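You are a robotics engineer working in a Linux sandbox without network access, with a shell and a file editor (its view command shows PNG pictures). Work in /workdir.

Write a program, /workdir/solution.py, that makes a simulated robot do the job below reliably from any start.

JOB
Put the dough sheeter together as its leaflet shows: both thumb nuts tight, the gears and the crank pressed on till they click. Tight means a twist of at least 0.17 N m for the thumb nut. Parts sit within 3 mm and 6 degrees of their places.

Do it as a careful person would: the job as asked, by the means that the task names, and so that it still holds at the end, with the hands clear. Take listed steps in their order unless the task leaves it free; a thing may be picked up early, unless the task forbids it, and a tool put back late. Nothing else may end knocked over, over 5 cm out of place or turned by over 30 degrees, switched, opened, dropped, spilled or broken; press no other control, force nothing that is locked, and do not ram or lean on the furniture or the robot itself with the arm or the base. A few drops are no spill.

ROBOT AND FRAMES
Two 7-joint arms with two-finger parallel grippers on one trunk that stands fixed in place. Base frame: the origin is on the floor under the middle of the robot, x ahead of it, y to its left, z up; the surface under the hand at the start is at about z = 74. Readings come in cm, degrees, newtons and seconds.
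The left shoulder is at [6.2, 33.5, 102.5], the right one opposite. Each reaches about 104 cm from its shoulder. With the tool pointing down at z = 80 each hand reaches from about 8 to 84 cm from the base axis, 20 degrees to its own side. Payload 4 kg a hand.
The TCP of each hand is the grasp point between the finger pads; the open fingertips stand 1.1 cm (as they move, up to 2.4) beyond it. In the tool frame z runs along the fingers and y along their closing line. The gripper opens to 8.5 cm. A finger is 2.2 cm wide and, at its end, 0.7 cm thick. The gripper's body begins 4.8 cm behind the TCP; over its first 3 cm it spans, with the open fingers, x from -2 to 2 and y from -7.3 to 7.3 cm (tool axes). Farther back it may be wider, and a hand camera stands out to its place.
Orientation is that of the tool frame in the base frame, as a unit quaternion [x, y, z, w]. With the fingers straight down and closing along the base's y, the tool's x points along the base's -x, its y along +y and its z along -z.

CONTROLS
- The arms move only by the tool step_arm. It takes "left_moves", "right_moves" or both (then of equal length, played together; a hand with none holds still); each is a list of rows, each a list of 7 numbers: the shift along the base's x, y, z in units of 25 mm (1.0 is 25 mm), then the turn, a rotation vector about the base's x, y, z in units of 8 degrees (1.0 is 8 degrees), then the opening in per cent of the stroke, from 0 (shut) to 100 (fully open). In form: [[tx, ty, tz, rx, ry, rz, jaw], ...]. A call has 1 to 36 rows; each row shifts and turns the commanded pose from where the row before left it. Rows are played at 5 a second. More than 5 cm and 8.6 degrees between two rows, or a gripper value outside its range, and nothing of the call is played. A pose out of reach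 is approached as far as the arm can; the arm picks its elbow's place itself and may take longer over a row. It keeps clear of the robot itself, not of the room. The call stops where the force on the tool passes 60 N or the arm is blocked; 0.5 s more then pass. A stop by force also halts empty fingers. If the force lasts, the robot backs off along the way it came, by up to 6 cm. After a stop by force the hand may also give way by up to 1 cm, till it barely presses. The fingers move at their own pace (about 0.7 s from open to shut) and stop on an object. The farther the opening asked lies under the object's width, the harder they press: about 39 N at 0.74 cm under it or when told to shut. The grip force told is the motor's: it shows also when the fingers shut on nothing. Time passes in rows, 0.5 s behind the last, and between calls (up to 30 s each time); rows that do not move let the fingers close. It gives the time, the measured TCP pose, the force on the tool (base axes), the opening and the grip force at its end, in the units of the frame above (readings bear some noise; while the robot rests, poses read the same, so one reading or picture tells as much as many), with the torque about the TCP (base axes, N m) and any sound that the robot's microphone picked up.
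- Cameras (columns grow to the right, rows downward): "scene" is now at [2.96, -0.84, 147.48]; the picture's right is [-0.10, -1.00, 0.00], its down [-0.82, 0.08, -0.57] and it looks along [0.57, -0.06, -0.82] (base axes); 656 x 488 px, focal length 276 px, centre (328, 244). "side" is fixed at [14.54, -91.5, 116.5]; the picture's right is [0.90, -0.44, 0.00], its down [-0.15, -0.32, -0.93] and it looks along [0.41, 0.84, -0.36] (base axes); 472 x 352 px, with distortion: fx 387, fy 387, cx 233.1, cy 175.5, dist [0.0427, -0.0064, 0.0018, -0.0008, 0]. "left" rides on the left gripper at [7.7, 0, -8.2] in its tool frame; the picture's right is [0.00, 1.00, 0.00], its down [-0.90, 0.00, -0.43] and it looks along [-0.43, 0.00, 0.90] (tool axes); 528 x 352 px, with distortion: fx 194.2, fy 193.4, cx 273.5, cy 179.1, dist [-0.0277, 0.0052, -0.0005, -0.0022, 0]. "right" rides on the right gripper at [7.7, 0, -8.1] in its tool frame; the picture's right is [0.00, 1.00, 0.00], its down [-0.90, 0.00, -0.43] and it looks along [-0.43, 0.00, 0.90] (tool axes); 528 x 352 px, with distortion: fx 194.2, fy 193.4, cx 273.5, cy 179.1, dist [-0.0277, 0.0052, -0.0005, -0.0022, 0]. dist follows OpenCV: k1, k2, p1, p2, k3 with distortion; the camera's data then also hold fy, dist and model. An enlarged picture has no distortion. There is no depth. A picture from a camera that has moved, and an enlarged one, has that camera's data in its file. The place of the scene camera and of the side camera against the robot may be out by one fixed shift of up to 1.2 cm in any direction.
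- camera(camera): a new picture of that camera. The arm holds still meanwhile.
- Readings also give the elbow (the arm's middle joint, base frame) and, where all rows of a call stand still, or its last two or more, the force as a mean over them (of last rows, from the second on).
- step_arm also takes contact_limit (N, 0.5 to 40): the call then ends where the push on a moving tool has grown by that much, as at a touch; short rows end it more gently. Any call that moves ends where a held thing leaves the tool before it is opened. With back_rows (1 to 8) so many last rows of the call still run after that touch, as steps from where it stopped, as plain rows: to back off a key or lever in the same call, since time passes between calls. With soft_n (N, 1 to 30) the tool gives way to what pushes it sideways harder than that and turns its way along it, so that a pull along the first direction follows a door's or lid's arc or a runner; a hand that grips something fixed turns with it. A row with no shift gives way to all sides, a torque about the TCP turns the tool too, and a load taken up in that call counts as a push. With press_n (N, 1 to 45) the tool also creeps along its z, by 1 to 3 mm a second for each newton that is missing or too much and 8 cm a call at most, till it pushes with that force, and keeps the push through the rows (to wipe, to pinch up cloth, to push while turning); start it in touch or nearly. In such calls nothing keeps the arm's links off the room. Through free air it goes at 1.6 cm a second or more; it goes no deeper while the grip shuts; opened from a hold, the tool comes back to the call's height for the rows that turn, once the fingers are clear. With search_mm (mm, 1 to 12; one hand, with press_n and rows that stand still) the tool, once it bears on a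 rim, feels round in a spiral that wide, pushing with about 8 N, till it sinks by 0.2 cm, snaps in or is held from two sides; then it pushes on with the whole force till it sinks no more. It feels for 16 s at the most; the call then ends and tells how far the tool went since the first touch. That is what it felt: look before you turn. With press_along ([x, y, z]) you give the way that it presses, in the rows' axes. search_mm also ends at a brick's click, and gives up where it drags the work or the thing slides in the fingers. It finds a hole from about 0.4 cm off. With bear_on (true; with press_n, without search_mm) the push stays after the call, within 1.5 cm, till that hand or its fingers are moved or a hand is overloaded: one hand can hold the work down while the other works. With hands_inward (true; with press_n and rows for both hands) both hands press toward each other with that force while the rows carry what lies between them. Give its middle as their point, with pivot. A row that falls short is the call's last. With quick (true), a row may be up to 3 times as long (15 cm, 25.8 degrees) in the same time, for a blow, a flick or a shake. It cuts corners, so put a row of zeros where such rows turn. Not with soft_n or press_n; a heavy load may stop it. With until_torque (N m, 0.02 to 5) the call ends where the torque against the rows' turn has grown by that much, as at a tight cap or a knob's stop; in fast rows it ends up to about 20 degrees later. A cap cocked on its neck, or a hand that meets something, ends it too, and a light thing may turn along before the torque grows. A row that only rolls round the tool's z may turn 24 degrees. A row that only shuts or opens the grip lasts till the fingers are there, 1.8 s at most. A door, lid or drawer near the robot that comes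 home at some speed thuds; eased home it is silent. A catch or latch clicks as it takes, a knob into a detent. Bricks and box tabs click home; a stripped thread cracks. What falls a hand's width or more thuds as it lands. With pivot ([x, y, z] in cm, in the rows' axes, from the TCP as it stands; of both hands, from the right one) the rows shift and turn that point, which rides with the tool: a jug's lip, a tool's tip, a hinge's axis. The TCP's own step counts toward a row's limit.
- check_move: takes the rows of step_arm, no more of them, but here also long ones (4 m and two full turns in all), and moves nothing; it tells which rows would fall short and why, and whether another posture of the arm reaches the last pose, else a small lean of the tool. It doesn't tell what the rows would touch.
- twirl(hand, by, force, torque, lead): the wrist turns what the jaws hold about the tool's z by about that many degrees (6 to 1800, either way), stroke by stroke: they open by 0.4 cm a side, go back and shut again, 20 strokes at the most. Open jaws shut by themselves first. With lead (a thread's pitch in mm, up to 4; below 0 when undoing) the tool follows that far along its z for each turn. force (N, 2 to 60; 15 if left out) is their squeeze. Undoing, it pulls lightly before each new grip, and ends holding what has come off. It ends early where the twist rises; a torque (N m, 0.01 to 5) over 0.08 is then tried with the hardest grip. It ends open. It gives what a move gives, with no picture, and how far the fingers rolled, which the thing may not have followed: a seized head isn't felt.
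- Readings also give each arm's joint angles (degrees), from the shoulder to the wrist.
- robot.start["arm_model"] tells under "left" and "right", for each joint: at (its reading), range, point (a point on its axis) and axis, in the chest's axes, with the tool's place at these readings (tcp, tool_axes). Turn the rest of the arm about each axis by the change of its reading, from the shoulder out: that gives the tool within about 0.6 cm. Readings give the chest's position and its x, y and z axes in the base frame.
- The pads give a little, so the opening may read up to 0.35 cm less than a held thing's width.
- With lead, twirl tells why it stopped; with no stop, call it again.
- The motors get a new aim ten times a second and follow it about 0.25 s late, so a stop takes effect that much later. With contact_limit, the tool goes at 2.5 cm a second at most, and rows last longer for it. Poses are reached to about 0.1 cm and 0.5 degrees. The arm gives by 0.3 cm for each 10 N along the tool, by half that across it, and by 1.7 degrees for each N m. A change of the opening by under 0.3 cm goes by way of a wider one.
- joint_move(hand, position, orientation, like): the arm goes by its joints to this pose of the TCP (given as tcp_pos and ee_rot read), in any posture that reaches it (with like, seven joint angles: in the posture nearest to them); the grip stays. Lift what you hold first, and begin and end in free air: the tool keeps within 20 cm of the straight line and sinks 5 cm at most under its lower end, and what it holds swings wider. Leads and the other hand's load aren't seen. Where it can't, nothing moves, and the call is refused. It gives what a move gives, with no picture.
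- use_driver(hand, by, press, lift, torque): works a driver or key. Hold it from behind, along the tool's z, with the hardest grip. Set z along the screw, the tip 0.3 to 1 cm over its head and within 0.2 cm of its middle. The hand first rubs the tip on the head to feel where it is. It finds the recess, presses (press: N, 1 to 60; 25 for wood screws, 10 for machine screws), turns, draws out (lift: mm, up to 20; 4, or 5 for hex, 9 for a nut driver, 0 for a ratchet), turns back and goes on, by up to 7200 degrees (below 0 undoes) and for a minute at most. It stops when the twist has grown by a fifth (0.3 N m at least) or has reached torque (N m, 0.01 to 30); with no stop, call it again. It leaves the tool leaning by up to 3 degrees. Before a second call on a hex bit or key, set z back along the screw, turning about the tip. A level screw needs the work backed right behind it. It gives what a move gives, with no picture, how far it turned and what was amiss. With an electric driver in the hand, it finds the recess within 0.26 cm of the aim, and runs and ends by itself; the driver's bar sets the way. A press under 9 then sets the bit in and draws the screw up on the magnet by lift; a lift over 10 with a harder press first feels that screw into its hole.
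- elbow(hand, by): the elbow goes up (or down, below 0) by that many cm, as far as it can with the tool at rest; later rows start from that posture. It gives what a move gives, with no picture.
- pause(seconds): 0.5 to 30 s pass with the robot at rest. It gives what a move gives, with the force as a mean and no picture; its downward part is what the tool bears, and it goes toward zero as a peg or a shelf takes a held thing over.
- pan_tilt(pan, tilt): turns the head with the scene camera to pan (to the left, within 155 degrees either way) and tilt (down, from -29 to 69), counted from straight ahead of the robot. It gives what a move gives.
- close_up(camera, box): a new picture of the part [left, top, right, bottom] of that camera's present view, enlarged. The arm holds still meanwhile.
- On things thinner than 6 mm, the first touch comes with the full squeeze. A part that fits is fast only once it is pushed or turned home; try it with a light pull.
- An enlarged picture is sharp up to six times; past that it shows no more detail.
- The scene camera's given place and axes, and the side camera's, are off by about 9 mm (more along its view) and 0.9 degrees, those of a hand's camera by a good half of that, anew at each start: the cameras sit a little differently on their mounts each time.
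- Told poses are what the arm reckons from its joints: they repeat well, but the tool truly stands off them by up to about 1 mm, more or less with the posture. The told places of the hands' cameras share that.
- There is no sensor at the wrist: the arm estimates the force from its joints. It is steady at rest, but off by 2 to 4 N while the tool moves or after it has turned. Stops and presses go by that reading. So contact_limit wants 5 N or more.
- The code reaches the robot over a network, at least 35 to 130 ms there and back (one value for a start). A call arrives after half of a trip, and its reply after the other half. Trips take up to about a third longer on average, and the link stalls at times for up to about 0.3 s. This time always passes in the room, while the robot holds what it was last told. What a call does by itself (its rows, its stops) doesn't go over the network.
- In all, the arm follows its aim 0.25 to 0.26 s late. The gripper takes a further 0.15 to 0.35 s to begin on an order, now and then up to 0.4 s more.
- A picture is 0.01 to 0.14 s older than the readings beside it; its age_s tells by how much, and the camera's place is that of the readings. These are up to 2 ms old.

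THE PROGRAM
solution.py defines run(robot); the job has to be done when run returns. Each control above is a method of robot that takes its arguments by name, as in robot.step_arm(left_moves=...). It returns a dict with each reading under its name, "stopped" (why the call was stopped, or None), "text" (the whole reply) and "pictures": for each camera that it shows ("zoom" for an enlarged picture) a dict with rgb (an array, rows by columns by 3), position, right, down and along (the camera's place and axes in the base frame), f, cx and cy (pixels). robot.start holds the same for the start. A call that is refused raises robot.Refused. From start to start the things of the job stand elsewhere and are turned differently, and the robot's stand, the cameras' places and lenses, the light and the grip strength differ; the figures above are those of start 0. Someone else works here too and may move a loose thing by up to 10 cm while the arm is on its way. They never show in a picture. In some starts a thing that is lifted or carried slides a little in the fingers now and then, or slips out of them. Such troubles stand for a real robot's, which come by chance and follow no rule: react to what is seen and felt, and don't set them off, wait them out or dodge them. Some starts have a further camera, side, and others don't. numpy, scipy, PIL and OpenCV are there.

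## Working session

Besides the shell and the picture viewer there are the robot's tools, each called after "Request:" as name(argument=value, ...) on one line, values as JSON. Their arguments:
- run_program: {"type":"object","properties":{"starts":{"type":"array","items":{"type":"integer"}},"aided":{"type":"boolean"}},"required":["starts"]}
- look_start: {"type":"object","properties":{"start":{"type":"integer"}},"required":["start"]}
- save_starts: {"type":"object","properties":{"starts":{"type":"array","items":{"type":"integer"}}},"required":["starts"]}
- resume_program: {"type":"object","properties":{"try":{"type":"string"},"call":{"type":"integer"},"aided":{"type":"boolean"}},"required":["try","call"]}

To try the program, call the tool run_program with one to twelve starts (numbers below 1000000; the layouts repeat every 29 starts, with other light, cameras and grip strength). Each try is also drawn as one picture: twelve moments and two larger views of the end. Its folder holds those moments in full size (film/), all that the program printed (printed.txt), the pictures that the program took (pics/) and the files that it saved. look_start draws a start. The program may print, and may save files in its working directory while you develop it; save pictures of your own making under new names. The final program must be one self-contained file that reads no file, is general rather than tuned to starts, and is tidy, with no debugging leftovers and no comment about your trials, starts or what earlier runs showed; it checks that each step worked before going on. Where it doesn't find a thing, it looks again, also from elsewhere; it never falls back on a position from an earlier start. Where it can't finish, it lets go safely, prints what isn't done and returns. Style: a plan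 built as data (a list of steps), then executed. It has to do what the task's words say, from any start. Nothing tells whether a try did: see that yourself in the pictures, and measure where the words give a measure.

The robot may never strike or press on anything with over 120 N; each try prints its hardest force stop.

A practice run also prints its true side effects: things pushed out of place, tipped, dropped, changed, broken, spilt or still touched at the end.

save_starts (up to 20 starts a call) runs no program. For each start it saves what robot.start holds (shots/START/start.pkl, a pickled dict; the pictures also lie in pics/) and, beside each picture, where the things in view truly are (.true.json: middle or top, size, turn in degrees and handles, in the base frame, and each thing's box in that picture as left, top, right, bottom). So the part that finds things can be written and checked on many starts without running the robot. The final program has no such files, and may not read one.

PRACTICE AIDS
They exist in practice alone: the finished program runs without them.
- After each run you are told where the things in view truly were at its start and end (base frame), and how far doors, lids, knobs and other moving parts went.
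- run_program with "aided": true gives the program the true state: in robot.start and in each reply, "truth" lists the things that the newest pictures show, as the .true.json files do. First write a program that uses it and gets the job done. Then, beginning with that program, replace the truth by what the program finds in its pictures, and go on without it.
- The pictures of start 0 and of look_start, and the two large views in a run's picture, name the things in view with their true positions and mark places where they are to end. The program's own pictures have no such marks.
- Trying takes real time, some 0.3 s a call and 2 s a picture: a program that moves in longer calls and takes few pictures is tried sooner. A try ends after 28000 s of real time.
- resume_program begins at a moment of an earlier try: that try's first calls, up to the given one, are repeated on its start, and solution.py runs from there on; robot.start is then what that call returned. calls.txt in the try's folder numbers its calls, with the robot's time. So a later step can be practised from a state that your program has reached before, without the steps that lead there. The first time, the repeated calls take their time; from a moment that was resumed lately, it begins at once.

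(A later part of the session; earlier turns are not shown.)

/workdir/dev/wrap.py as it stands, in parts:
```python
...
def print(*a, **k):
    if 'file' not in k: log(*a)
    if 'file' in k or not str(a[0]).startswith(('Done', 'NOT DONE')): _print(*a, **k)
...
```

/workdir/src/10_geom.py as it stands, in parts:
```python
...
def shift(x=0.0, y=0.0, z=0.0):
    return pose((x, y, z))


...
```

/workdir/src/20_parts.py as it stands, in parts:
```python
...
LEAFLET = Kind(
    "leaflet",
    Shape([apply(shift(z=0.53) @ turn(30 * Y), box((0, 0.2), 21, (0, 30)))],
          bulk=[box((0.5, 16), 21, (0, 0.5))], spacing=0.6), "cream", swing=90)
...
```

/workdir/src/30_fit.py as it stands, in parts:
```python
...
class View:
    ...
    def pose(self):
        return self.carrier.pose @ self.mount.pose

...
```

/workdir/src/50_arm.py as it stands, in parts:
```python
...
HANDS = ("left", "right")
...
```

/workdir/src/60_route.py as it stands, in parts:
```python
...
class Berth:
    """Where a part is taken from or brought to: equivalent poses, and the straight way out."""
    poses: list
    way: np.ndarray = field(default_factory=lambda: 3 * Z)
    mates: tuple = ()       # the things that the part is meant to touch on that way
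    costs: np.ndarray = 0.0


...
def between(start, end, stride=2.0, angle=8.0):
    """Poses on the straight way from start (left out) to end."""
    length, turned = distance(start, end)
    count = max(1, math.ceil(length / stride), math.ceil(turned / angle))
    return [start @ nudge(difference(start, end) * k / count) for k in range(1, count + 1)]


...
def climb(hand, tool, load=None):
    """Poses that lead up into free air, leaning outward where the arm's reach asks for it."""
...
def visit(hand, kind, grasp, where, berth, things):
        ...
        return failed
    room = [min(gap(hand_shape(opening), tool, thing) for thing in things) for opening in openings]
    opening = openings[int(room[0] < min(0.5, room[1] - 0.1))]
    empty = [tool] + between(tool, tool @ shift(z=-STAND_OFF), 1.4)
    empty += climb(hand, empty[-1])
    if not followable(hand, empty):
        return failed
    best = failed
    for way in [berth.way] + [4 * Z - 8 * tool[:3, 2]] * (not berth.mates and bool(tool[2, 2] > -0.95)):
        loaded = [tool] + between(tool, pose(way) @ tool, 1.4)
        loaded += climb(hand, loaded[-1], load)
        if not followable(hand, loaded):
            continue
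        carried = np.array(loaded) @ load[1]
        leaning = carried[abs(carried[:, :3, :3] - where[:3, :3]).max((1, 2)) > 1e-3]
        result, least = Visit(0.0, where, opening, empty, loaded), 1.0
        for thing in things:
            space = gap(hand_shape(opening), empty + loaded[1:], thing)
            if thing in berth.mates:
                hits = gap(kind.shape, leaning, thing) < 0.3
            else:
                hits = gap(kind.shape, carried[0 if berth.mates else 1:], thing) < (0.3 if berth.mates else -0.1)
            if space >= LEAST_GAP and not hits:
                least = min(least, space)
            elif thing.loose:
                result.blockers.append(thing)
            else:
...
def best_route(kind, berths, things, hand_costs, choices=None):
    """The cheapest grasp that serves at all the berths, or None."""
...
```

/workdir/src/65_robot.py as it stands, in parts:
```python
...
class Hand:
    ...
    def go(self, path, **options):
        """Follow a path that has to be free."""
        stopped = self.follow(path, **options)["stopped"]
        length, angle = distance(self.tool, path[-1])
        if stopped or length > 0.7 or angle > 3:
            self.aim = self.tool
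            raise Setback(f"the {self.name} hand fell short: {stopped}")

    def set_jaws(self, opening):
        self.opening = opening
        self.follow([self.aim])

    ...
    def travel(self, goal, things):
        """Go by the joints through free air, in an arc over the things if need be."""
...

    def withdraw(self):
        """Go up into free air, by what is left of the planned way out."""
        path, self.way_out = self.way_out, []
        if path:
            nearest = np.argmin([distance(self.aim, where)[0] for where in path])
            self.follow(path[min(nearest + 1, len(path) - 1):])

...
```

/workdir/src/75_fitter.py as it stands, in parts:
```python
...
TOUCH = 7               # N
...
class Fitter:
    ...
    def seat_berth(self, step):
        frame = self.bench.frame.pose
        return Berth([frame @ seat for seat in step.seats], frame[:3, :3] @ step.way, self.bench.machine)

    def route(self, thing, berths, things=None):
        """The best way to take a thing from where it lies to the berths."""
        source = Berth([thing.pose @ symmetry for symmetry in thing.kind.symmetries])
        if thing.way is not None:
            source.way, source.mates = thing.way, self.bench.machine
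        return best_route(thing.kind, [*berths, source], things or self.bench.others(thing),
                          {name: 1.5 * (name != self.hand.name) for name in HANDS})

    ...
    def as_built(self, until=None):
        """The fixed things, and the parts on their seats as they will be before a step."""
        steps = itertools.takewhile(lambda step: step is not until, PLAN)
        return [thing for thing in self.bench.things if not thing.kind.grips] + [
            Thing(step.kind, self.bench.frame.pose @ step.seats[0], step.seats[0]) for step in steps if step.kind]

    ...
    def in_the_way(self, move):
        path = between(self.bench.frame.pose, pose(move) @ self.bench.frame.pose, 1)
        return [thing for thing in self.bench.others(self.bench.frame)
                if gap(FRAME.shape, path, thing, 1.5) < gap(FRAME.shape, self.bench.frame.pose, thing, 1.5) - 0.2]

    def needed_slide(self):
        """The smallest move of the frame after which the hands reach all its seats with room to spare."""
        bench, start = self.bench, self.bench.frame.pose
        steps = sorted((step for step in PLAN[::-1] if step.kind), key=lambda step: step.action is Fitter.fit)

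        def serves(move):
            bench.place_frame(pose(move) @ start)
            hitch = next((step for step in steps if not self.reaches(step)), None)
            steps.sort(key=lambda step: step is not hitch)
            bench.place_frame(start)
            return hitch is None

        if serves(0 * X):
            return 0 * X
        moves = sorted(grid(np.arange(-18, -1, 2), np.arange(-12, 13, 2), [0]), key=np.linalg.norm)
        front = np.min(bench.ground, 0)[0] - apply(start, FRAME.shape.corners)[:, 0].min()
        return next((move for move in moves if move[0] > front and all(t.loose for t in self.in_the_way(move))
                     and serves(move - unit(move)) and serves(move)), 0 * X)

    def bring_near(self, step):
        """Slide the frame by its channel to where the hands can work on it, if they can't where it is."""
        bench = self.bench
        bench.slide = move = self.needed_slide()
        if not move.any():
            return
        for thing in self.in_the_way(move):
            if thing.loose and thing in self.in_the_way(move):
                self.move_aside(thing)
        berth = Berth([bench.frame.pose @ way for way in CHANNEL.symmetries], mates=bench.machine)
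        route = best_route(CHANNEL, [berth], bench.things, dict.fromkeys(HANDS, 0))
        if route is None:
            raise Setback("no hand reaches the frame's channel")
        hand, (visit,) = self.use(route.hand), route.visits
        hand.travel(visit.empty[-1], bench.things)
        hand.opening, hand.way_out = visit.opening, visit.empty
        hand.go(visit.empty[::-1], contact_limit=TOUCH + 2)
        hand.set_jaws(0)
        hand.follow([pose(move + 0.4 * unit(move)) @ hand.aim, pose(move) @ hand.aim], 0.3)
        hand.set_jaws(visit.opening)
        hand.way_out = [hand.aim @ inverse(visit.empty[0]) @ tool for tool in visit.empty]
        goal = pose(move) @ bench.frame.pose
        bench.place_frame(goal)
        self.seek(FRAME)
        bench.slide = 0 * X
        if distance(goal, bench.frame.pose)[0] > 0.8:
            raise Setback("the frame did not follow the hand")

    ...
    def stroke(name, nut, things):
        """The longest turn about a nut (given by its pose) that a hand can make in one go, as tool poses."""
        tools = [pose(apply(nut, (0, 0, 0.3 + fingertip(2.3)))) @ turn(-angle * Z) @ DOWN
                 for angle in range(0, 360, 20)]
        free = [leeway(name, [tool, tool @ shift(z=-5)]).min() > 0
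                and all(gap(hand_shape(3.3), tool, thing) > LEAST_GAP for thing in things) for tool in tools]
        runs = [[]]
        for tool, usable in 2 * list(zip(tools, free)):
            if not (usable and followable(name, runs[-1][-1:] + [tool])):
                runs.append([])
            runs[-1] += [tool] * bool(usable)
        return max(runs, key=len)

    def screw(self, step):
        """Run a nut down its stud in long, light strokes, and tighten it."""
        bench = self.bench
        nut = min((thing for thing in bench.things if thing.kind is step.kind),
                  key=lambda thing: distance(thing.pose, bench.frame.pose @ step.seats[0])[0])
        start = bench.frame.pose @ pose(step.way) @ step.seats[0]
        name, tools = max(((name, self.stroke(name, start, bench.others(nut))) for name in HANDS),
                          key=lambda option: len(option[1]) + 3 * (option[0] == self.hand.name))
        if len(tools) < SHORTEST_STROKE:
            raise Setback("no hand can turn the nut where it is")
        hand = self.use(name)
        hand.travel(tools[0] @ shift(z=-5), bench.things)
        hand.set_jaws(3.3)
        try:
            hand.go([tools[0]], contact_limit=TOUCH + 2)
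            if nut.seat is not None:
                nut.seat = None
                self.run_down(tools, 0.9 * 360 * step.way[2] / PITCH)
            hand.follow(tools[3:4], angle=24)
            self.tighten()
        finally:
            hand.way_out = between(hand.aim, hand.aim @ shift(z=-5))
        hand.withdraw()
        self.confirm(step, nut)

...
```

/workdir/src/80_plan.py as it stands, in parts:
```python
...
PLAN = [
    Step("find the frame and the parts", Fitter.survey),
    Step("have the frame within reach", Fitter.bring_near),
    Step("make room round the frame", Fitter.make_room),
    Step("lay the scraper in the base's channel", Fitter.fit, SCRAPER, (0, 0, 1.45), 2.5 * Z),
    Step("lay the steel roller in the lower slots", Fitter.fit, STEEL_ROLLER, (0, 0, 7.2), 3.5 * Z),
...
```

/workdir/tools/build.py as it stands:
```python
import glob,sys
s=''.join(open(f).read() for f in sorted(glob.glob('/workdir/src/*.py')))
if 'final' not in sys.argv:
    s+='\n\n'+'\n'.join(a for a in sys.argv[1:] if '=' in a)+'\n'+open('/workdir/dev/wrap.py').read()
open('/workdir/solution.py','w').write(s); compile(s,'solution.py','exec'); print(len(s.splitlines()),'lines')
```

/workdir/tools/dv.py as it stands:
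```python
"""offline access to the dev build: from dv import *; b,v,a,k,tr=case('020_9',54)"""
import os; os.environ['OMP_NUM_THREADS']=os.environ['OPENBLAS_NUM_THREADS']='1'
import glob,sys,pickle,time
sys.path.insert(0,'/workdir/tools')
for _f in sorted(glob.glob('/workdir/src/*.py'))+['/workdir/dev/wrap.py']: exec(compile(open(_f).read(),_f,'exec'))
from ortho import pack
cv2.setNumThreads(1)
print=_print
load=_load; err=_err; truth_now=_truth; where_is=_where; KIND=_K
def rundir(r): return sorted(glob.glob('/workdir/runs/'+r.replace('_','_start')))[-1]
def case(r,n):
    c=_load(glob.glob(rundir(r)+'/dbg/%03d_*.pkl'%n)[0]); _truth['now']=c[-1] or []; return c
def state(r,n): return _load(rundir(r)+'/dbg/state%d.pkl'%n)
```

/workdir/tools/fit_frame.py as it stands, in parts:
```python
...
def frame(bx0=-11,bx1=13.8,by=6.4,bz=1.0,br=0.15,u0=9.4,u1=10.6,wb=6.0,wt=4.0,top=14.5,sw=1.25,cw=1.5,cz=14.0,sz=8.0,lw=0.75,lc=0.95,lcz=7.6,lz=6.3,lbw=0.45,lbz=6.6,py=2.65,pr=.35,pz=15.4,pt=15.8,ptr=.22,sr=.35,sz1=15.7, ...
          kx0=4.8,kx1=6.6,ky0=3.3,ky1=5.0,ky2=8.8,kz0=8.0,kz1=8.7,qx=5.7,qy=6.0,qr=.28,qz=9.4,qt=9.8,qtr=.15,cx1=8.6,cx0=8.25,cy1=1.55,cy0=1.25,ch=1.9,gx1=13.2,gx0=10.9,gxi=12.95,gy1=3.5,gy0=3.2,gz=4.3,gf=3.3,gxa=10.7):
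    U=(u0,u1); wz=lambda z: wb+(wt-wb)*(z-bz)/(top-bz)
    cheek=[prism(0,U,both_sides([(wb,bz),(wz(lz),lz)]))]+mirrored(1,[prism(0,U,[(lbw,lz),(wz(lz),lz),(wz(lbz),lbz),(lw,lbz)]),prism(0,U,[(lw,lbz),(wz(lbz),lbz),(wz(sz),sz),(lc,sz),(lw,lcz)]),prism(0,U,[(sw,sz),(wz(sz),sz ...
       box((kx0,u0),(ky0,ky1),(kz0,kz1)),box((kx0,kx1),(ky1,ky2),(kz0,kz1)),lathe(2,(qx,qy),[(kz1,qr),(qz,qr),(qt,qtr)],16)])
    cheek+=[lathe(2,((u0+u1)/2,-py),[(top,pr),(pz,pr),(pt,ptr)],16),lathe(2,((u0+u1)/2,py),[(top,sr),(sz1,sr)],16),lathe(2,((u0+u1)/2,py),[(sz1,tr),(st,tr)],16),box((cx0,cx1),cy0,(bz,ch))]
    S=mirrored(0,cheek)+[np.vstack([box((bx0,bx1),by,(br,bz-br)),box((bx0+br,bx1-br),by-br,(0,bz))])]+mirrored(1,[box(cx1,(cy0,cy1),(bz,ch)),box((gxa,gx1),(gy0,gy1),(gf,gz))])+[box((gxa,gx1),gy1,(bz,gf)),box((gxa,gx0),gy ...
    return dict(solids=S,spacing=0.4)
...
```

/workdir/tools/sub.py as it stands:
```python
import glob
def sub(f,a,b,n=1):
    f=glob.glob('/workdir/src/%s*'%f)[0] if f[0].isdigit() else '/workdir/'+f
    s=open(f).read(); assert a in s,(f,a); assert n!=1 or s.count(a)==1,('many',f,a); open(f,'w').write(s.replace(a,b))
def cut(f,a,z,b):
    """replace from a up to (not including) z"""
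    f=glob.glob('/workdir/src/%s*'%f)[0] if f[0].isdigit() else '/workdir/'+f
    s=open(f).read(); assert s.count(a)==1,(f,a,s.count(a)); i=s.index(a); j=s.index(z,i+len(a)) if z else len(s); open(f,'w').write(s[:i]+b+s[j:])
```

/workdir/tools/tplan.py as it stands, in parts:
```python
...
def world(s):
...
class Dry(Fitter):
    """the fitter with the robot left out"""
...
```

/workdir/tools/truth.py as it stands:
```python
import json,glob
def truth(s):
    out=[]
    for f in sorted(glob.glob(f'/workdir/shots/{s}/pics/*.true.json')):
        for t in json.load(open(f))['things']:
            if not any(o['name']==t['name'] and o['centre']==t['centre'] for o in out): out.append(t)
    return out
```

```bash
cd /workdir && kill -- -$(cat /tmp/bash_jobs.1000/ff170fd1ad01/pid); cat > /tmp/t1.py <<'EOF'
import sys; sys.path.insert(0,'tools')
from tplan import *
for s in (4,17,10,0,1):
    F=Dry(world(s)); B=F.bench; out=[]
    for st in PLAN:
        if st.action is Fitter.screw:
            th=F.as_built(st); out.append([len(F.stroke(n,th[-1].pose,th[:-1])) for n in HANDS])
        elif st.kind:
            r=best_route(st.kind,[F.seat_berth(st)],F.as_built(st),dict.fromkeys(HANDS,0)); out.append(r and round(r.cost))
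    print(s,out,B.frame.pose[:3,3],np.min(B.ground,0),[(t.kind.name,t.middle) for t in B.things if t.kind is LEAFLET])
    for m in ((-6,0,0),(-10,-6,0)): print([t.kind.name for t in F.in_the_way(np.array(m))])
EOF
python3 /tmp/t1.py
```

```text
4 [1, None, None, None, None, 2, 3, None, None, None, 0, [17, 17], 0, [17, 0], None, None, None, None] [57.13  2.49 74.  ] [ 30.7  -59.76] [('leaflet', array([81.23,  1.99, 87.26]))]
['bearing cap', 'bearing block']
['gear rack', 'bearing cap', 'bearing block']
17 [1, None, None, None, None, 3, 3, None, None, None, 0, [17, 17], 1, [0, 0], None, None, None, None] [65.3  3.5 74. ] [ 42.7  -55.02] [('leaflet', array([90.75, -0.34, 87.26]))]
['thumb nut']
['bearing cap', 'bearing block', 'thumb nut']
10 [1, None, None, None, None, 3, 3, None, None, None, 0, [0, 0], 0, [17, 0], None, None, None, None] [68.3  15.44 74.  ] [ 47.5  -50.19] [('leaflet', array([95.25, 14.32, 87.26]))]
['cap rack']
['cap rack', 'bearing cap', 'bearing block', 'thumb nut']
0 [1, None, None, None, None, 3, 2, None, None, None, 0, [0, 17], 0, [17, 17], None, None, None, None] [52.8  -8.26 74.  ] [ 29.2  -65.15] [('leaflet', array([79.38, -9.1 , 87.26]))]
['bearing cap']
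['gear rack', 'bearing block', 'bearing block', 'thumb nut']
1 [1, None, None, None, None, 2, 2, None, None, None, 1, [0, 0], 0, [17, 0], None, None, None, None] [65.45  3.47 74.  ] [ 42.5  -59.95] [('leaflet', array([91.03, -6.99, 87.26]))]
['cap rack']
['cap rack', 'bearing cap', 'bearing block']
```

```bash
cd /workdir && python3 - <<'EOF'
import sys; sys.path.insert(0,'tools')
from sub import *
sub('60','    mates: tuple = ()       # the things that the part is meant to touch on that way','    seated: bool = False    # the part is meant to touch the machine on that way')
sub('60','(not berth.mates and bool','(not berth.seated and bool')
sub('60','if thing in berth.mates:','if berth.seated and thing.seat is not None:')
sub('60','berth.mates','berth.seated',2)
sub('75','@ step.way, self.bench.machine)','@ step.way, seated=True)')
sub('75','source.way, source.mates = thing.way, self.bench.machine','source.way, source.seated = thing.way, True')
sub('75','mates=bench.machine','seated=True')
EOF
timeout 570 python3 tools/tplan.py
```

```text
 2 [0 0] 8s l1 l3 l2 l6 l1 l3 l4 l0 r13 l2 l0 . l0 . l5 l4 [guard r4>42,8] r4 !! no grasp reaches the crank 31s
 3 [0 0] 8s l1 l2 l2 l2 l1 l3 l3 l1 r4 l2 l0 . l1 . r6 r4 r4 r1 31s
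 4 [0 0] 5s l1 l2 l2 l3 l0 l3 l4 l1 l3 l0 l1 . l0 . r6 r4 r4 r1 23s
 5 [0 0] 7s l1 [roller l2>72,0] l5 l2 l2 l1 l3 l4 l0 l0 l0 l0 . l0 . l4 l4 l4 r3 38s
 6 [0 0] 5s l1 [roller l3>72,14] l5 l2 l2 l3 l3 l3 l0 l1 l0 l0 . l0 . l4 l4 r6 r1 38s
 7 [0 0] 8s l2 l3 l2 l2 l1 l3 l4 l0 l1 l0 l0 . r3 . r4 r4 r4 r1 26s
 9 [0 0] 7s l1 l5 l2 l2 l0 l3 l4 l4 l3 l0 l0 . l0 . l4 l4 r6 r1 26s
 8 [0 0] 7s r3 r4 r2 l10 l0 l3 l4 l0 [cap l5>60,0 TIPPED] [cap l3>60,0 TIPPED] [cap l3>60,0 TIPPED] [cap l3>60,0 TIPPED] !! no grasp takes the bearing cap to its seat 45s
10 [0 0] 0s l1 l1 l12 l2 l0 l3 r5 l6 l0 l0 l4 !TURN r3 . [gear r3>58,-4] [gear r0>58,-4] [gear r0>58,-4] [gear r0>58,-4] !! no grasp takes the brass gear to its seat 47s
11 [0 0] 7s l2 l3 l2 l9 l1 l3 l4 l2 l3 l0 l0 . l0 . r7 r4 [guard r3>54,-34] r4 r10 38s
12 [0 0] 8s l1 l4 l3 l3 l0 l3 l3 l0 l1 l0 l1 . r3 . r4 r4 r4 r1 29s
13 [0 0] 6s l1 l3 l2 r4 r2 r3 r3 r0 r0 l2 l1 . r3 . r5 r4 r4 r1 29s
15 [0 0] 6s l1 l3 l2 l2 l0 l3 l3 l0 l0 l1 l1 . l0 . r6 r4 r4 r1 23s
14 [0 0] 8s l1 l5 l3 l3 l1 l3 l3 l0 l1 l0 l0 . l0 . l6 l4 r5 r1 33s
17 [0 0] 1s l1 l1 l2 l6 l1 l3 l3 l0 l5 l1 l1 . r5 !TURN r5 r4 r4 r1 18s
16 [0 0] 5s l1 l1 l3 l9 l1 l3 r4 r0 r1 l2 l1 . r3 . [guard r1>44,-14] r4 r4 r4 r1 48s
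19 [0 0] 8s l1 l1 l3 l3 l1 l3 r4 r0 r2 r0 r0 . r1 . r6 r5 r6 r1 33s
18 [0 0] 6s l1 l3 l2 l3 l0 l3 l2 l1 l6 l0 l0 . l0 . [guard l1>44,54] l5 l4 l4 r2 61s
21 [0 0] 9s l2 l2 l2 l2 l0 l3 l3 l0 l1 l0 l0 . l0 . l6 l4 [guard r2>42,-18] r4 r1 27s
22 [0 0] 8s l2 l1 l3 l3 l0 l3 l3 l1 l3 l0 l0 . l0 . l6 r5 r4 r1 33s
23 [0 0] 9s l2 l3 l2 l3 l2 l3 l3 l0 l14 l0 l0 . l0 . l4 l4 r6 r1 24s
24 [0 0] 7s l1 l3 l2 l2 l1 l3 l3 l0 l2 l0 l0 . l0 . r6 r4 r4 r1 28s
25 [0 0] 8s l2 l1 l2 l4 l1 l3 l3 l0 l1 l0 l0 . l0 . l6 l4 [guard r3>34,10] r4 r1 28s
27 [0 0] 8s l2 l1 l2 l2 l1 l3 l4 l1 l1 l0 l0 . r2 . r4 r3 r4 r1 18s
26 [0 0] 8s l2 l3 l2 r15 r2 r3 r3 r0 r1 l2 l0 . l0 . l5 r5 r4 r1 33s
28 [0 0] 9s !! no grasp reaches the gear guard 17smultiprocessing.pool.RemoteTraceback: 
"""
Traceback (most recent call last):
  File "/workdir/tools/tplan.py", line 37, in one
    r=best_route(CHANNEL,[Berth([B.frame.pose@w for w in CHANNEL.symmetries],mates=B.machine)],B.things,dict.fromkeys(HANDS,0)); F.out.append('drag:%s'%(r and round(r.cost)))
                          ~~~~~^^^^^^^^^^^^^^^^^^^^^^^^^^^^^^^^^^^^^^^^^^^^^^^^^^^^^^^^^^^^^^
TypeError: Berth.__init__() got an unexpected keyword argument 'mates'
"""

The above exception was the direct cause of the following exception:

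Traceback (most recent call last):
  File "/workdir/tools/tplan.py", line 46, in <module>
    with mp.Pool(2) as p: p.map(one,[int(a) for a in sys.argv[1:]] or range(29),1)
                          ~~~~~^^^^^^^^^^^^^^^^^^^^^^^^^^^^^^^^^^^^^^^^^^^^^^^^^^^
TypeError: Berth.__init__() got an unexpected keyword argument 'mates'
```

```bash
cd /workdir && python3 - <<'EOF'
import sys; sys.path.insert(0,'tools')
from sub import *
sub('tools/tplan.py','mates=B.machine','seated=True')
sub('75',"[:, 0].min()\n        return next(","[:, 0].min() - 4\n        return next(")
sub('75','[tool, tool @ shift(z=-5)]','[tool, tool @ shift(z=-2.5)]')
sub('75','''        hand.travel(tools[0] @ shift(z=-5), bench.things)
        hand.set_jaws(3.3)
        try:
            hand.go([tools[0]], contact_limit=TOUCH + 2)
''','''        way_in = [*hand.way_up(tools[0])[::-1], tools[0]]
        hand.travel(way_in[0], bench.things)
        hand.set_jaws(3.3)
        try:
            hand.go(way_in, contact_limit=TOUCH + 2)
''')
sub('75','hand.way_out = between(hand.aim, hand.aim @ shift(z=-5))','hand.way_out = [hand.aim, *hand.way_up(hand.aim)]')
sub('65','''    def withdraw(self''','''    def way_up(self, tool):
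        return [shift(z=2.5) @ tool, *climb(self.name, shift(z=2.5) @ tool)]

    def withdraw(self''')
EOF
python3 tools/build.py ATTEMPTS=4; timeout 570 python3 tools/tplan.py 0 1 17 20
```

```text
2165 lines
 0 [-6  0] 17s [cap l3>58,8] drag:2 l1 l1 l2 l2 l1 l3 r5 r0 r0 r0 r0 . r1 . r4 r4 r6 r1 31s
 1 [-2 -2] 15s drag:2 l1 l1 l2 r4 l2 l3 [guard r14>50,-24] r3 r0 r2 l3 l1 . r3 . r4 r4 r4 [crank r2>62,-36] r1 41s
20 [0 0] 8s l1 l1 l3 l2 l1 l4 l4 l1 l0 l0 l1 . l0 . r6 r4 r4 r1 22s
17 [-10   0] 22s [block l1>56,18] [nut l1>46,24] drag:2 l1 l1 l2 l3 l1 l3 l3 l2 l3 l1 l0 . r2 . r5 r4 r4 r1 42s
```

Request:
run_program(starts=[3,9,17,0], aided=true)

```text
start 3: the program ran to its end; ended at 1357 s after 518 calls; force stops 0; side effects: none; picture: runs/021_start3/film.png
truly, at the start (base frame, cm): sheeter frame middle [51.8, 13.3, 82.9], turned -98.0 degrees; roller scraper middle [48.4, 52.2, 75.8], turned 0.0 degrees; steel roller middle [47.5, 30.5, 76.5], turned -90.0 degrees; blue roller middle [46.3, 37.5, 76.5], turned -90.0 degrees; bearing block middle [34.0, 3.4, 75.8], turned -20.0 degrees; bearing cap middle [25.1, 18.1, 76.3], turned 86.0 degrees; feed shelf middle [38.4, -21.1, 75.0], turned 166.0 degrees; bearing block middle [26.2, -21.1, 75.8], turned 59.0 degrees; bearing cap middle [29.5, 33.2, 76.2], turned -60.0 degrees; feed shelf middle [35.0, -33.5, 75.0], turned -9.0 degrees; tie bar middle [38.4, 44.5, 75.1], turned -173.0 degrees; gear guard middle [45.0, -6.4, 80.2], turned 81.0 degrees; thumb nut middle [28.7, 1.6, 74.9], turned 57.0 degrees; thumb nut middle [53.6, -3.6, 74.9], turned 50.0 degrees; brass gear middle [56.6, -7.6, 76.5], turned -180.0 degrees; black gear middle [56.6, -12.4, 76.5], turned -180.0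 degrees
truly, at the end (base frame, cm): sheeter frame middle [51.8, 13.3, 82.9], turned -98.0 degrees; roller scraper middle [52.0, 14.5, 77.2], turned -98.0 degrees; steel roller middle [51.6, 12.5, 81.2], turned 172.0 degrees; blue roller middle [51.9, 13.8, 85.5], turned 171.0 degrees; bearing block middle [53.4, 24.2, 84.0], turned 81.0 degrees; bearing cap middle [53.4, 24.2, 88.5], turned -98.0 degrees; feed shelf middle [46.0, 15.4, 83.6], turned -99.0 degrees; bearing block middle [50.5, 4.8, 84.0], turned 81.0 degrees; bearing cap middle [50.6, 4.8, 88.5], turned -99.0 degrees; feed shelf middle [57.9, 13.6, 83.6], turned 81.0 degrees; tie bar middle [54.6, 14.0, 90.4], turned 82.0 degrees; gear guard middle [50.1, 2.6, 84.2], turned -99.0 degrees; thumb nut middle [53.2, 4.4, 91.0], turned 52.0 degrees; thumb nut middle [56.1, 23.8, 91.0], turned 120.0 degrees; brass gear middle [50.2, 2.9, 81.2], turned 172.0 degrees; black gear middle [50.2, 3.0, 85.5], turned -9.0 degrees
Setback (press the brass gear on the steel roller): the brass gear did not click
Setback (press the brass gear on the steel roller): the brass gear did not click
Setback (press the brass gear on the steel roller): the brass gear could not reach its seat as it was held
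Setback (press the black gear on the blue roller): the black gear stopped -0.2 cm short of its seat
Setback (press the black gear on the blue roller): the black gear stopped -0.2 cm short of its seat
Setback (press the black gear on the blue roller): the black gear could not reach its seat as it was held
ALL DONE step 20 sim 1357 real 2299 cpu 166

start 9: the program ran to its end; ended at 753 s after 557 calls; force stops 0; side effects: none; picture: runs/021_start9/film.png
truly, at the start (base frame, cm): sheeter frame middle [44.0, 2.8, 82.9], turned -99.0 degrees; roller scraper middle [47.1, 40.8, 75.8], turned -5.0 degrees; steel roller middle [47.5, 20.5, 76.5], turned -90.0 degrees; blue roller middle [46.3, 27.5, 76.5], turned -90.0 degrees; bearing block middle [28.5, -11.6, 75.8], turned -35.0 degrees; bearing cap middle [28.2, -3.7, 76.2], turned 15.0 degrees; feed shelf middle [42.4, -26.9, 75.0], turned -14.0 degrees; bearing block middle [25.6, -23.7, 75.8], turned 98.0 degrees; bearing cap middle [26.4, 6.3, 76.2], turned 25.0 degrees; feed shelf middle [34.9, -40.7, 75.0], turned 154.0 degrees; tie bar middle [37.4, 34.1, 75.1], turned -172.0 degrees; gear guard middle [58.3, -45.8, 80.2], turned -128.0 degrees; thumb nut middle [36.1, -14.3, 74.9], turned -25.0 degrees; thumb nut middle [45.2, -18.3, 74.9], turned -163.0 degrees; brass gear middle [56.6, -17.6, 76.5], turned -180.0 degrees; black gear middle [56.6, -22.4, 76.5], turned -180.0 degrees
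truly, at the end (base frame, cm): sheeter frame middle [44.0, 2.8, 82.9], turned -99.0 degrees; roller scraper middle [44.2, 4.0, 77.2], turned -99.0 degrees; steel roller middle [43.9, 2.0, 81.2], turned 171.0 degrees; blue roller middle [44.1, 3.2, 85.5], turned 171.0 degrees; bearing block middle [45.8, 13.7, 84.0], turned 81.0 degrees; bearing cap middle [38.4, 1.0, 83.8], turned -13.0 degrees; feed shelf middle [50.1, 3.0, 83.6], turned 81.0 degrees; bearing block middle [42.6, -5.7, 84.0], turned 81.0 degrees; bearing cap middle [42.6, -5.7, 88.5], turned 80.0 degrees; feed shelf middle [38.3, 4.9, 83.6], turned -99.0 degrees; tie bar middle [37.4, 34.1, 75.1], turned -172.0 degrees; gear guard middle [58.3, -45.8, 80.2], turned -128.0 degrees; thumb nut middle [36.1, -14.3, 74.9], turned -25.0 degrees; thumb nut middle [45.2, -18.3, 74.9], turned -163.0 degrees; brass gear middle [56.6, -17.6, 76.5], turned -180.0 degrees; black gear middle [56.6, -22.4, 76.5], turned -180.0 degrees
Setback (slide a bearing block in at the gear end): the fingers did not close properly on the bearing block
Setback (slide a bearing block in at the gear end): the bearing block is not where it seemed to be
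Setback (set a feed shelf on the pins of the other side): the feed shelf slipped out of the fingers
Setback (set a bearing cap on the plain end): the bearing cap slipped out of the fingers
Setback (set a bearing cap on the plain end): the bearing cap is not to be seen
Setback (set a bearing cap on the plain end): the bearing cap is not to be seen
Setback (set a bearing cap on the plain end): the bearing cap is not to be seen
FAILED step 11 sim 753 real 1075 cpu 154

start 17: the program ran to its end; ended at 358 s after 117 calls; force stops 0; side effects: none; picture: runs/021_start17/film.png
truly, at the start (base frame, cm): sheeter frame middle [64.1, 3.5, 82.9], turned -180.0 degrees; roller scraper middle [58.0, 46.5, 75.8], turned 165.0 degrees; steel roller middle [62.6, 25.5, 76.5], turned -90.0 degrees; blue roller middle [61.3, 32.5, 76.5], turned -90.0 degrees; bearing block middle [42.9, 27.2, 75.8], turned -2.0 degrees; bearing cap middle [67.1, 15.3, 76.2], turned 88.0 degrees; feed shelf middle [53.5, -19.5, 75.0], turned 171.0 degrees; bearing block middle [42.7, -4.8, 75.8], turned -9.0 degrees; bearing cap middle [51.7, -10.6, 76.2], turned 105.0 degrees; feed shelf middle [47.4, -31.4, 75.0], turned -5.0 degrees; tie bar middle [65.5, 38.9, 75.1], turned -8.0 degrees; gear guard middle [71.5, -22.8, 80.6], turned -90.0 degrees; thumb nut middle [47.8, -0.7, 74.9], turned -129.0 degrees; thumb nut middle [77.3, -11.1, 74.9], turned -95.0 degrees; brass gear middle [71.6, -12.6, 76.5], turned 180.0 degrees; black gear middle [71.6, -17.4, 76.5], turned 180.0 degrees
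truly, at the end (base frame, cm): sheeter frame middle [57.6, 1.7, 82.9], turned 180.0 degrees; roller scraper middle [58.0, 46.5, 75.8], turned 165.0 degrees; steel roller middle [62.6, 25.5, 76.5], turned -90.0 degrees; blue roller middle [61.3, 32.5, 76.5], turned -90.0 degrees; bearing block middle [42.9, 27.2, 75.8], turned -2.0 degrees; bearing cap middle [67.1, 15.3, 76.2], turned 88.0 degrees; feed shelf middle [53.5, -19.5, 75.0], turned 171.0 degrees; bearing block middle [55.9, 18.0, 75.8], turned 60.0 degrees; bearing cap middle [51.7, -10.6, 76.2], turned 105.0 degrees; feed shelf middle [47.4, -31.4, 75.0], turned -5.0 degrees; tie bar middle [65.5, 38.9, 75.1], turned -8.0 degrees; gear guard middle [71.5, -22.8, 80.6], turned -90.0 degrees; thumb nut middle [48.0, 30.0, 74.9], turned 22.0 degrees; thumb nut middle [77.3, -11.1, 74.9], turned -95.0 degrees; brass gear middle [71.6, -12.6, 76.5], turned 180.0 degrees; black gear middle [71.6, -17.4, 76.5], turned 180.0 degrees
Setback (have the frame within reach): the frame did not follow the hand
Setback (have the frame within reach): the frame did not follow the hand
Setback (have the frame within reach): the frame did not follow the hand
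Setback (have the frame within reach): the frame did not follow the hand
FAILED step 1 sim 358 real 519 cpu 131

start 0: the program ran to its end; ended at 291 s after 108 calls; force stops 0; side effects: none; picture: runs/021_start0/film.png
truly, at the start (base frame, cm): sheeter frame middle [54.0, -8.3, 82.9], turned -2.0 degrees; roller scraper middle [42.0, 37.3, 75.8], turned 27.0 degrees; steel roller middle [52.5, 15.5, 76.5], turned -90.0 degrees; blue roller middle [51.3, 22.5, 76.5], turned -90.0 degrees; bearing block middle [31.3, -13.9, 75.8], turned -113.0 degrees; bearing cap middle [33.7, 0.0, 76.4], turned -170.0 degrees; feed shelf middle [47.8, -30.8, 75.0], turned -10.0 degrees; bearing block middle [37.9, -19.3, 75.8], turned 143.0 degrees; bearing cap middle [29.2, 0.3, 76.2], turned 1.0 degrees; feed shelf middle [37.8, -42.8, 75.0], turned -7.0 degrees; tie bar middle [38.1, 27.7, 75.1], turned -3.0 degrees; gear guard middle [74.3, -42.7, 80.2], turned -133.0 degrees; thumb nut middle [44.3, -21.6, 74.9], turned 162.0 degrees; thumb nut middle [32.6, -28.0, 74.9], turned 17.0 degrees; brass gear middle [61.6, -22.6, 76.5], turned -180.0 degrees; black gear middle [61.6, -27.4, 76.5], turned -180.0 degrees
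truly, at the end (base frame, cm): sheeter frame middle [49.4, -8.6, 82.9], turned -3.0 degrees; roller scraper middle [42.0, 37.3, 75.8], turned 27.0 degrees; steel roller middle [52.5, 15.5, 76.5], turned -90.0 degrees; blue roller middle [51.3, 22.5, 76.5], turned -90.0 degrees; bearing block middle [31.3, -13.9, 75.8], turned -113.0 degrees; bearing cap middle [52.1, -22.1, 76.2], turned -120.0 degrees; feed shelf middle [47.8, -30.8, 75.0], turned -10.0 degrees; bearing block middle [37.9, -19.3, 75.8], turned 143.0 degrees; bearing cap middle [29.2, 0.3, 76.2], turned 1.0 degrees; feed shelf middle [37.8, -42.8, 75.0], turned -7.0 degrees; tie bar middle [38.1, 27.7, 75.1], turned -3.0 degrees; gear guard middle [74.3, -42.7, 80.2], turned -133.0 degrees; thumb nut middle [44.3, -21.6, 74.9], turned 162.0 degrees; thumb nut middle [32.6, -28.0, 74.9], turned 17.0 degrees; brass gear middle [61.6, -22.6, 76.5], turned -180.0 degrees; black gear middle [61.6, -27.4, 76.5], turned -180.0 degrees
Setback (have the frame within reach): the frame did not follow the hand
Setback (have the frame within reach): the frame did not follow the hand
Setback (have the frame within reach): the frame did not follow the hand
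Setback (have the frame within reach): the frame did not follow the hand
FAILED step 1 sim 291 real 450 cpu 126
```

```bash
cd /workdir; grep STEP runs/021_start3/log.txt | cut -c1-50 | tr '\n' ' '; echo; grep -h tip_merit runs/021*/log.txt; tools/l 021_3 14 14;  tools/l 021_3 17 20
```

```text
   0.0 STEP 0 call 0 real 0 cpu 0: find the frame    70.7 STEP 1 call 37 real 124 cpu 39: have the fr   70.7 STEP 2 call 37 real 147 cpu 50: make room r   70.7 STEP 3 call 37 real 149 cpu 51: lay the scr  139.6 STEP 4 call 55 real 219 cpu 55: lay the ste  183.7 STEP 5 call 77 real 277 cpu 60: slide a bea  226.4 STEP 6 call 97 real 346 cpu 64: slide a bea  269.9 STEP 7 call 117 real 416 cpu 68: lay the bl  308.3 STEP 8 call 139 real 466 cpu 72: set a feed  347.5 STEP 9 call 159 real 510 cpu 77: set a feed  387.6 STEP 10 call 179 real 553 cpu 81: set a bea  423.1 STEP 11 call 199 real 596 cpu 85: set a bea  474.9 STEP 12 call 219 real 659 cpu 88: lay the t  522.8 STEP 13 call 242 real 722 cpu 92: put a thu  556.7 STEP 14 call 262 real 764 cpu 96: screw the  684.8 STEP 15 call 291 real 985 cpu 97: put a thu  718.0 STEP 16 call 310 real 1031 cpu 100: screw t  847.3 STEP 17 call 339 real 1305 cpu 101: press t 1029.5 STEP 18 call 401 real 1756 cpu 129: press t 1247.0 STEP 19 call 473 real 2163 cpu 156: stand t 1298.2 STEP 20 call 494 real 2231 cpu 161: press t 
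 144.8   tip_merit 0.50 ERR [-0.01  0.11  0.02] tilt 90 0.0s
 144.8   tip_merit 0.04 ERR [-4.11  0.1   0.03] tilt 90 0.0s
 274.4   tip_merit 0.45 ERR [-0.09  0.06 -0.01] tilt 90 0.0s
 274.4   tip_merit 0.04 ERR [-1.72  0.06 -0.  ] tilt 90 0.0s
 147.4   tip_merit 0.54 ERR [0.03 0.08 0.02] tilt 90 0.1s
 147.4   tip_merit 0.01 ERR [-4.07  0.06  0.02] tilt 90 0.0s
 326.4   tip_merit 0.53 ERR [ 0.04 -0.06  0.01] tilt 90 0.0s
 326.4   tip_merit 0.03 ERR [-1.59 -0.07  0.02] tilt 90 0.0s
 556.7 STEP 14 call 262 real 764 cpu 96: screw the gear end's thumb nut tight
 577.0 c267 left {'until_torque': .45} [53.12, 4.39, 93.44] F [1.9, 1.7, -.9] T [-.12, .0, -.2] w 2.4 
 589.1 c270 left {'until_torque': .45} [53.11, 4.38, 93.45] F [1.7, -.4, -3.0] T [.07, .12, .04] w 2.24 
 601.8 c273 left {'until_torque': .45} [53.14, 4.38, 93.4] F [3.7, .8, -.9] T [-.2, .1, .09] w 2.35 
 615.3 c276 left {'until_torque': .45} [53.14, 4.38, 93.44] F [2.4, 1.0, -1.5] T [-.2, .39, -.12] w 2.24 
 628.0 c279 left {'until_torque': .45} [53.16, 4.39, 93.43] F [4.8, -.2, -.5] T [.01, .04, .11] w 2.35 
 639.8 c282 left {'until_torque': .45} [53.13, 4.37, 93.43] F [3.0, .4, -.6] T [-.07, -.01, .04] w 2.24 
 648.5 c285 left {'until_torque': .45} [53.27, 4.46, 93.41] F [5.6, -.4, -.8] T [-.16, -.11, -.11] w 2.35 
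 683.8 c289 twirl left {'by': 720} [53.19, 4.4, 93.37] F [-.3, -.4, -1.1] T [.07, -.09, -.13] w 3.43 the twist at the wrist rose to the torque asked for 333.0
 684.8 #109 seat_miss thumb nut .55/11 d[.01 .09 -.79 -.14 .16 -.08] [.03 .03] ERR [-.04 .08 -.06]
 847.3 STEP 17 call 339 real 1305 cpu 101: press the brass gear on the steel roller
 860.4 #122 settle brass gear .55/43 d[.02 .07 .08 2.34 -.56 -.16] [56.56 -7.52 76.53] yaw 90.3 up [. .05 1. ] low .30 ERR [-.04 .08 .03]
 869.4 #123 settle brass gear .63/48 d[-.03 -.07 .01 -.11 .06 -.07] [56.63 -7.55 76.54] yaw 90.2 up [-. .05 1. ] low .31 ERR [.03 .05 .04]
 879.7 pick brass gear True w 4.25
 890.9 #124 track_hold brass gear .48/41 d[.04 . -.03 .36 .07 .09] ERR [.03 .02 -.02]
 899.4 #126 track_hold brass gear .48/41 d[.02 -. -.03 .27 -.19 .08] ERR [.02 .03 .05]
 905.7 c355 left {'contact_limit': 7} [49.65, 2.14, 82.56] F [.3, -1.4, -.8] T [-.04, -.11, .16] w 4.25 18: TOUCH 
 914.5 c357 left {'press_n': 9, 'search_mm': 3} [49.74, 2.18, 82.57] F [-.4, -2.6, -4.1] T [.15, .11, -.06] w 4.25 3: it sank and bears again, or is held from two sides 
 923.1 c360 left {'press_n': 9, 'search_mm': 3} [49.63, 2.23, 82.61] F [.9, -1.1, -2.4] T [-.24, .15, .01] w 4.25 3: it sank and bears again, or is held from two sides 
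 933.3 c363 left {'press_n': 9, 'search_mm': 3} [49.7, 2.36, 82.41] F [.2, -1.4, -.9] T [.21, .12, .03] w 4.16 3: it sank and bears again, or is held from two sides 
 935.5 feel_home tool-goal in frame [-.28 -.03 -.14] rot [-.55 -2.36 -1.4 ]
 935.5 Setback (press the brass gear on the steel roller): the brass gear did not click
 939.5 #128 track_hold brass gear .11/41 d[. . . . . .] ERR [.01 .17 -.13]
 947.9 #130 track_hold brass gear .12/41 d[. . . . . .] ERR [.04 .16 -.15]
 953.4 c372 left {'contact_limit': 7} [49.52, .96, 82.59] F [-1.4, -1.7, -1.5] T [.17, -.26, .0] w 4.16 15: TOUCH 
 960.0 c373 left {'press_n': 9, 'search_mm': 3} [49.68, 2.34, 82.39] F [-.9, -1.5, -1.1] T [.04, -.23, .06] w 4.16 3: it sank and bears again, or is held from two sides 
 962.4 feel_home tool-goal in frame [-.27 -.05 -.2 ] rot [.31 -1.88 -1.41]
 962.4 Setback (press the brass gear on the steel roller): the brass gear did not click
 979.9 c379 left {'contact_limit': 7} [33.59, -13.32, 77.38] F [-1.8, .8, .3] T [.01, -.18, .13] w 4.16 17: TOUCH 
 982.9 set_down [32.6 -11.49 85.15]
 982.9 Setback (press the brass gear on the steel roller): the brass gear could not reach its seat as it was held
 988.6 #133 settle brass gear .59/44 d[-.02 .09 .07 -10.55 .42 .12] [34.01 -13.95 76.2 ] yaw -59.3 up [-.01 -.19 .98] low -.02 ERR [-.09 .05 .1 ]
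 998.5 #134 settle brass gear .60/47 d[.11 .05 .04 1.41 -.42 -.39] [34.11 -14.02 76.23] yaw -59.6 up [-. -.16 .99] low .01 ERR [.01 -.02 .13]
1008.7 pick brass gear True w 4.25
1011.7 #135 track_hold brass gear .54/34 d[.03 -.02 .04 -.03 -.01 -.07] ERR [-.06 -.11 .14]
1020.1 #137 track_hold brass gear .58/26 d[-.01 . .01 .04 -.14 -.01] ERR [-.02 .03 .06]
1026.5 c398 left {'contact_limit': 7} [49.62, 2.16, 82.58] F [-1.1, -1.5, -1.3] T [.03, -.4, -.05] w 4.25 18: TOUCH snap 
1026.5 feel_home tool-goal in frame [.1 -.09 .05] rot [-.03 -.31 -.1 ]
1029.5 #140 seat_miss brass gear .48/45 d[-.05 -.03 -.03 -.26 .2 .09] [.07 .28] ERR [-.02 .04 .01]
1029.5 STEP 18 call 401 real 1756 cpu 129: press the black gear on the blue roller
1042.2 #142 settle black gear .49/44 d[.02 -.02 -.13 -.51 -.74 -.13] [56.65 -12.29 76.54] yaw 89.8 low .32 ERR [.05 .11 .04]
1050.9 #143 settle black gear .63/48 d[-.06 -.04 .01 .09 .04 .32] [56.69 -12.35 76.55] yaw 90.1 up [-. .01 1. ] low .33 ERR [.09 .05 .05]
1061.5 pick black gear True w 4.20
1071.5 #144 track_hold black gear .42/43 d[.05 -.05 . -.36 -.28 -.21] ERR [-.02 .07 .09]
1078.6 #146 track_hold black gear .45/45 d[. . -.01 -.22 -.06 -.09] ERR [.01 -.01 -. ]
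1092.6 c420 left {'press_n': 9, 'search_mm': 3} [50.19, 1.86, 87.04] F [1.2, 1.1, -1.3] T [-.2, .25, .07] w 4.2 3: it sank and bears again, or is held from two sides 
1103.0 c423 left {'press_n': 9, 'search_mm': 3} [50.21, 1.87, 86.99] F [-2.5, .3, -.3] T [-.2, -.2, .06] w 4.2 3: it sank and bears again, or is held from two sides 
1111.5 c426 left {'press_n': 9, 'search_mm': 3} [49.99, 1.92, 87.03] F [1.0, -2.0, -2.0] T [.08, .0, -.08] w 4.2 3: it sank and bears again, or is held from two sides 
1130.6 c429 left {'press_n': 9, 'search_mm': 3} [50.33, 1.9, 86.89] F [-4.4, -8.4, 8.3] T [-.07, .18, .24] w 4.2 
1130.6 feel_home tool-goal in frame [-.16 .23 -. ] rot [-4.04 -1.17 .05]
1130.6 Setback (press the black gear on the blue roller): the black gear stopped -.2 cm short of its seat
1133.8 #148 track_hold black gear .44/45 d[-.02 -.06 -.06 -2.47 -.22 -.64] ERR [.01 -.04 -.01]
1140.7 #150 track_hold black gear .45/45 d[.02 . -.02 -.17 -.14 .03] ERR [-.05 . .02]
1154.7 c438 left {'press_n': 9, 'search_mm': 3} [50.26, 1.87, 86.93] F [-2.6, -.3, -1.7] T [-.28, -.04, -.21] w 4.2 3: it sank and bears again, or is held from two sides 
1165.0 c441 left {'press_n': 9, 'search_mm': 3} [50.28, 1.87, 86.91] F [-1.1, 1.3, -1.2] T [-.08, .04, .18] w 4.2 3: it sank and bears again, or is held from two sides 
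1173.6 c444 left {'press_n': 9, 'search_mm': 3} [50.05, 1.94, 86.93] F [.6, -2.7, -.4] T [.13, .18, -.02] w 4.2 3: it sank and bears again, or is held from two sides 
1183.3 c447 left {'press_n': 9, 'search_mm': 3} [50.08, 1.99, 86.79] F [.5, -1.0, -1.4] T [.02, -.18, -.03] w 4.16 3: it sank and bears again, or is held from two sides 
1183.3 feel_home tool-goal in frame [-.17 -.07 -.01] rot [-.91 -2.1 -.13]
1183.3 Setback (press the black gear on the blue roller): the black gear stopped -.2 cm short of its seat
1199.0 c451 left {'contact_limit': 7} [33.46, -13.07, 77.37] F [-.1, .0, .5] T [.02, .08, -.02] w 4.16 17: TOUCH 
1201.9 set_down [32.43 -11.25 85.09]
1201.9 Setback (press the black gear on the blue roller): the black gear could not reach its seat as it was held
1208.2 #153 settle black gear .54/44 d[. -.03 -.01 9.62 .03 -.04] [33.47 -14.25 76.22] yaw -60.0 up [. .16 .99] low .01 ERR [-.03 .05 .12]
1218.4 #154 settle black gear .55/47 d[.08 .01 -.01 18.02 .1 -.02] [33.52 -14.31 76.2 ] yaw -60.0 up [-. .45 .89] low -.01 ERR [.02 -.01 .1 ]
1228.5 pick black gear True w 4.20
1231.9 #155 track_hold black gear .45/33 d[.04 .01 .05 .76 -.47 -.2 ] ERR [-.02 .01 .09]
1238.9 #157 track_hold black gear .48/33 d[-.01 . .02 .14 .06 .02] ERR [.04 -.03 .03]
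1243.6 c470 left {'contact_limit': 7} [50.16, 2.29, 86.94] F [.6, -3.9, .6] T [-.27, .12, -.21] w 4.2 snap 
1243.6 feel_home tool-goal in frame [-.06 -.03 .08] rot [-.07 -.36 -.02]
1247.0 #160 seat_miss black gear .38/45 d[-.05 -.02 -.06 -.19 .38 .19] [.05 .16] ERR [.04 .03 -.01]
1247.0 STEP 19 call 473 real 2163 cpu 156: stand the gear guard in its pocket
1251.7 #162 settle gear guard .51/55 d[. -. . -.03 -.03 .02] [44.98 -6.36 80.19] yaw 81.7 low -.01 ERR [-.02 .04 -.01]
1263.2 #163 settle gear guard .74/40 d[-.02 .02 . -.03 -.15 .01] [44.95 -6.39 80.2 ] yaw 81.7 low -.01 ERR [-.05 .01 -. ]
1272.8 pick gear guard True w 2.99
1279.7 #164 track_hold gear guard .64/35 d[-.04 -.03 -.01 -.25 -.23 -.13] ERR [.02 .09 .02]
1283.9 #166 track_hold gear guard .57/35 d[-.01 -.01 . -.08 .17 .13] ERR [.04 -.01 .04]
1294.8 feel_home tool-goal in frame [.01 .02 .01] rot [.09 .09 -.04]
1298.2 #169 seat_miss gear guard .60/34 d[-.01 -.09 .01 -.26 .06 .08] [.04 .16] ERR [.04 .03 -. ]
1298.2 STEP 20 call 494 real 2231 cpu 161: press the crank on the steel roller
1309.8 #171 settle crank .60/35 d[.03 .03 .07 .36 -.44 .15] [55.36 -22.77 74.99] yaw -73.7 low -.01 
1320.3 #172 settle crank .67/39 d[.1 .07 .03 -.01 .2 -.09] [55.46 -22.85 75.02] yaw -73.7 low .01 
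1329.4 pick crank True w 1.96
1332.2 #173 track_hold crank .66/34 d[-. -. -.01 .29 -.21 -.32] 
1340.7 #175 track_hold crank .67/34 d[-. -.01 -.01 -.12 .12 .02] 
1345.6 c512 right {'contact_limit': 7} [54.64, -3.45, 81.62] F [1.7, -3.0, .4] T [.05, .06, -.19] w 1.96 11: TOUCH snap 
1345.6 feel_home tool-goal in frame [-.05 .04 .04] rot [-.15 -.1 -.31]
1348.5 #178 seat_miss crank .51/21 d[.07 -.02 -.05 -73.01 -.64 .56] [.09 2.05] 
1348.5 END call 515
1356.7 ALL DONE step 20 sim 1357 real 2299 cpu 166
```

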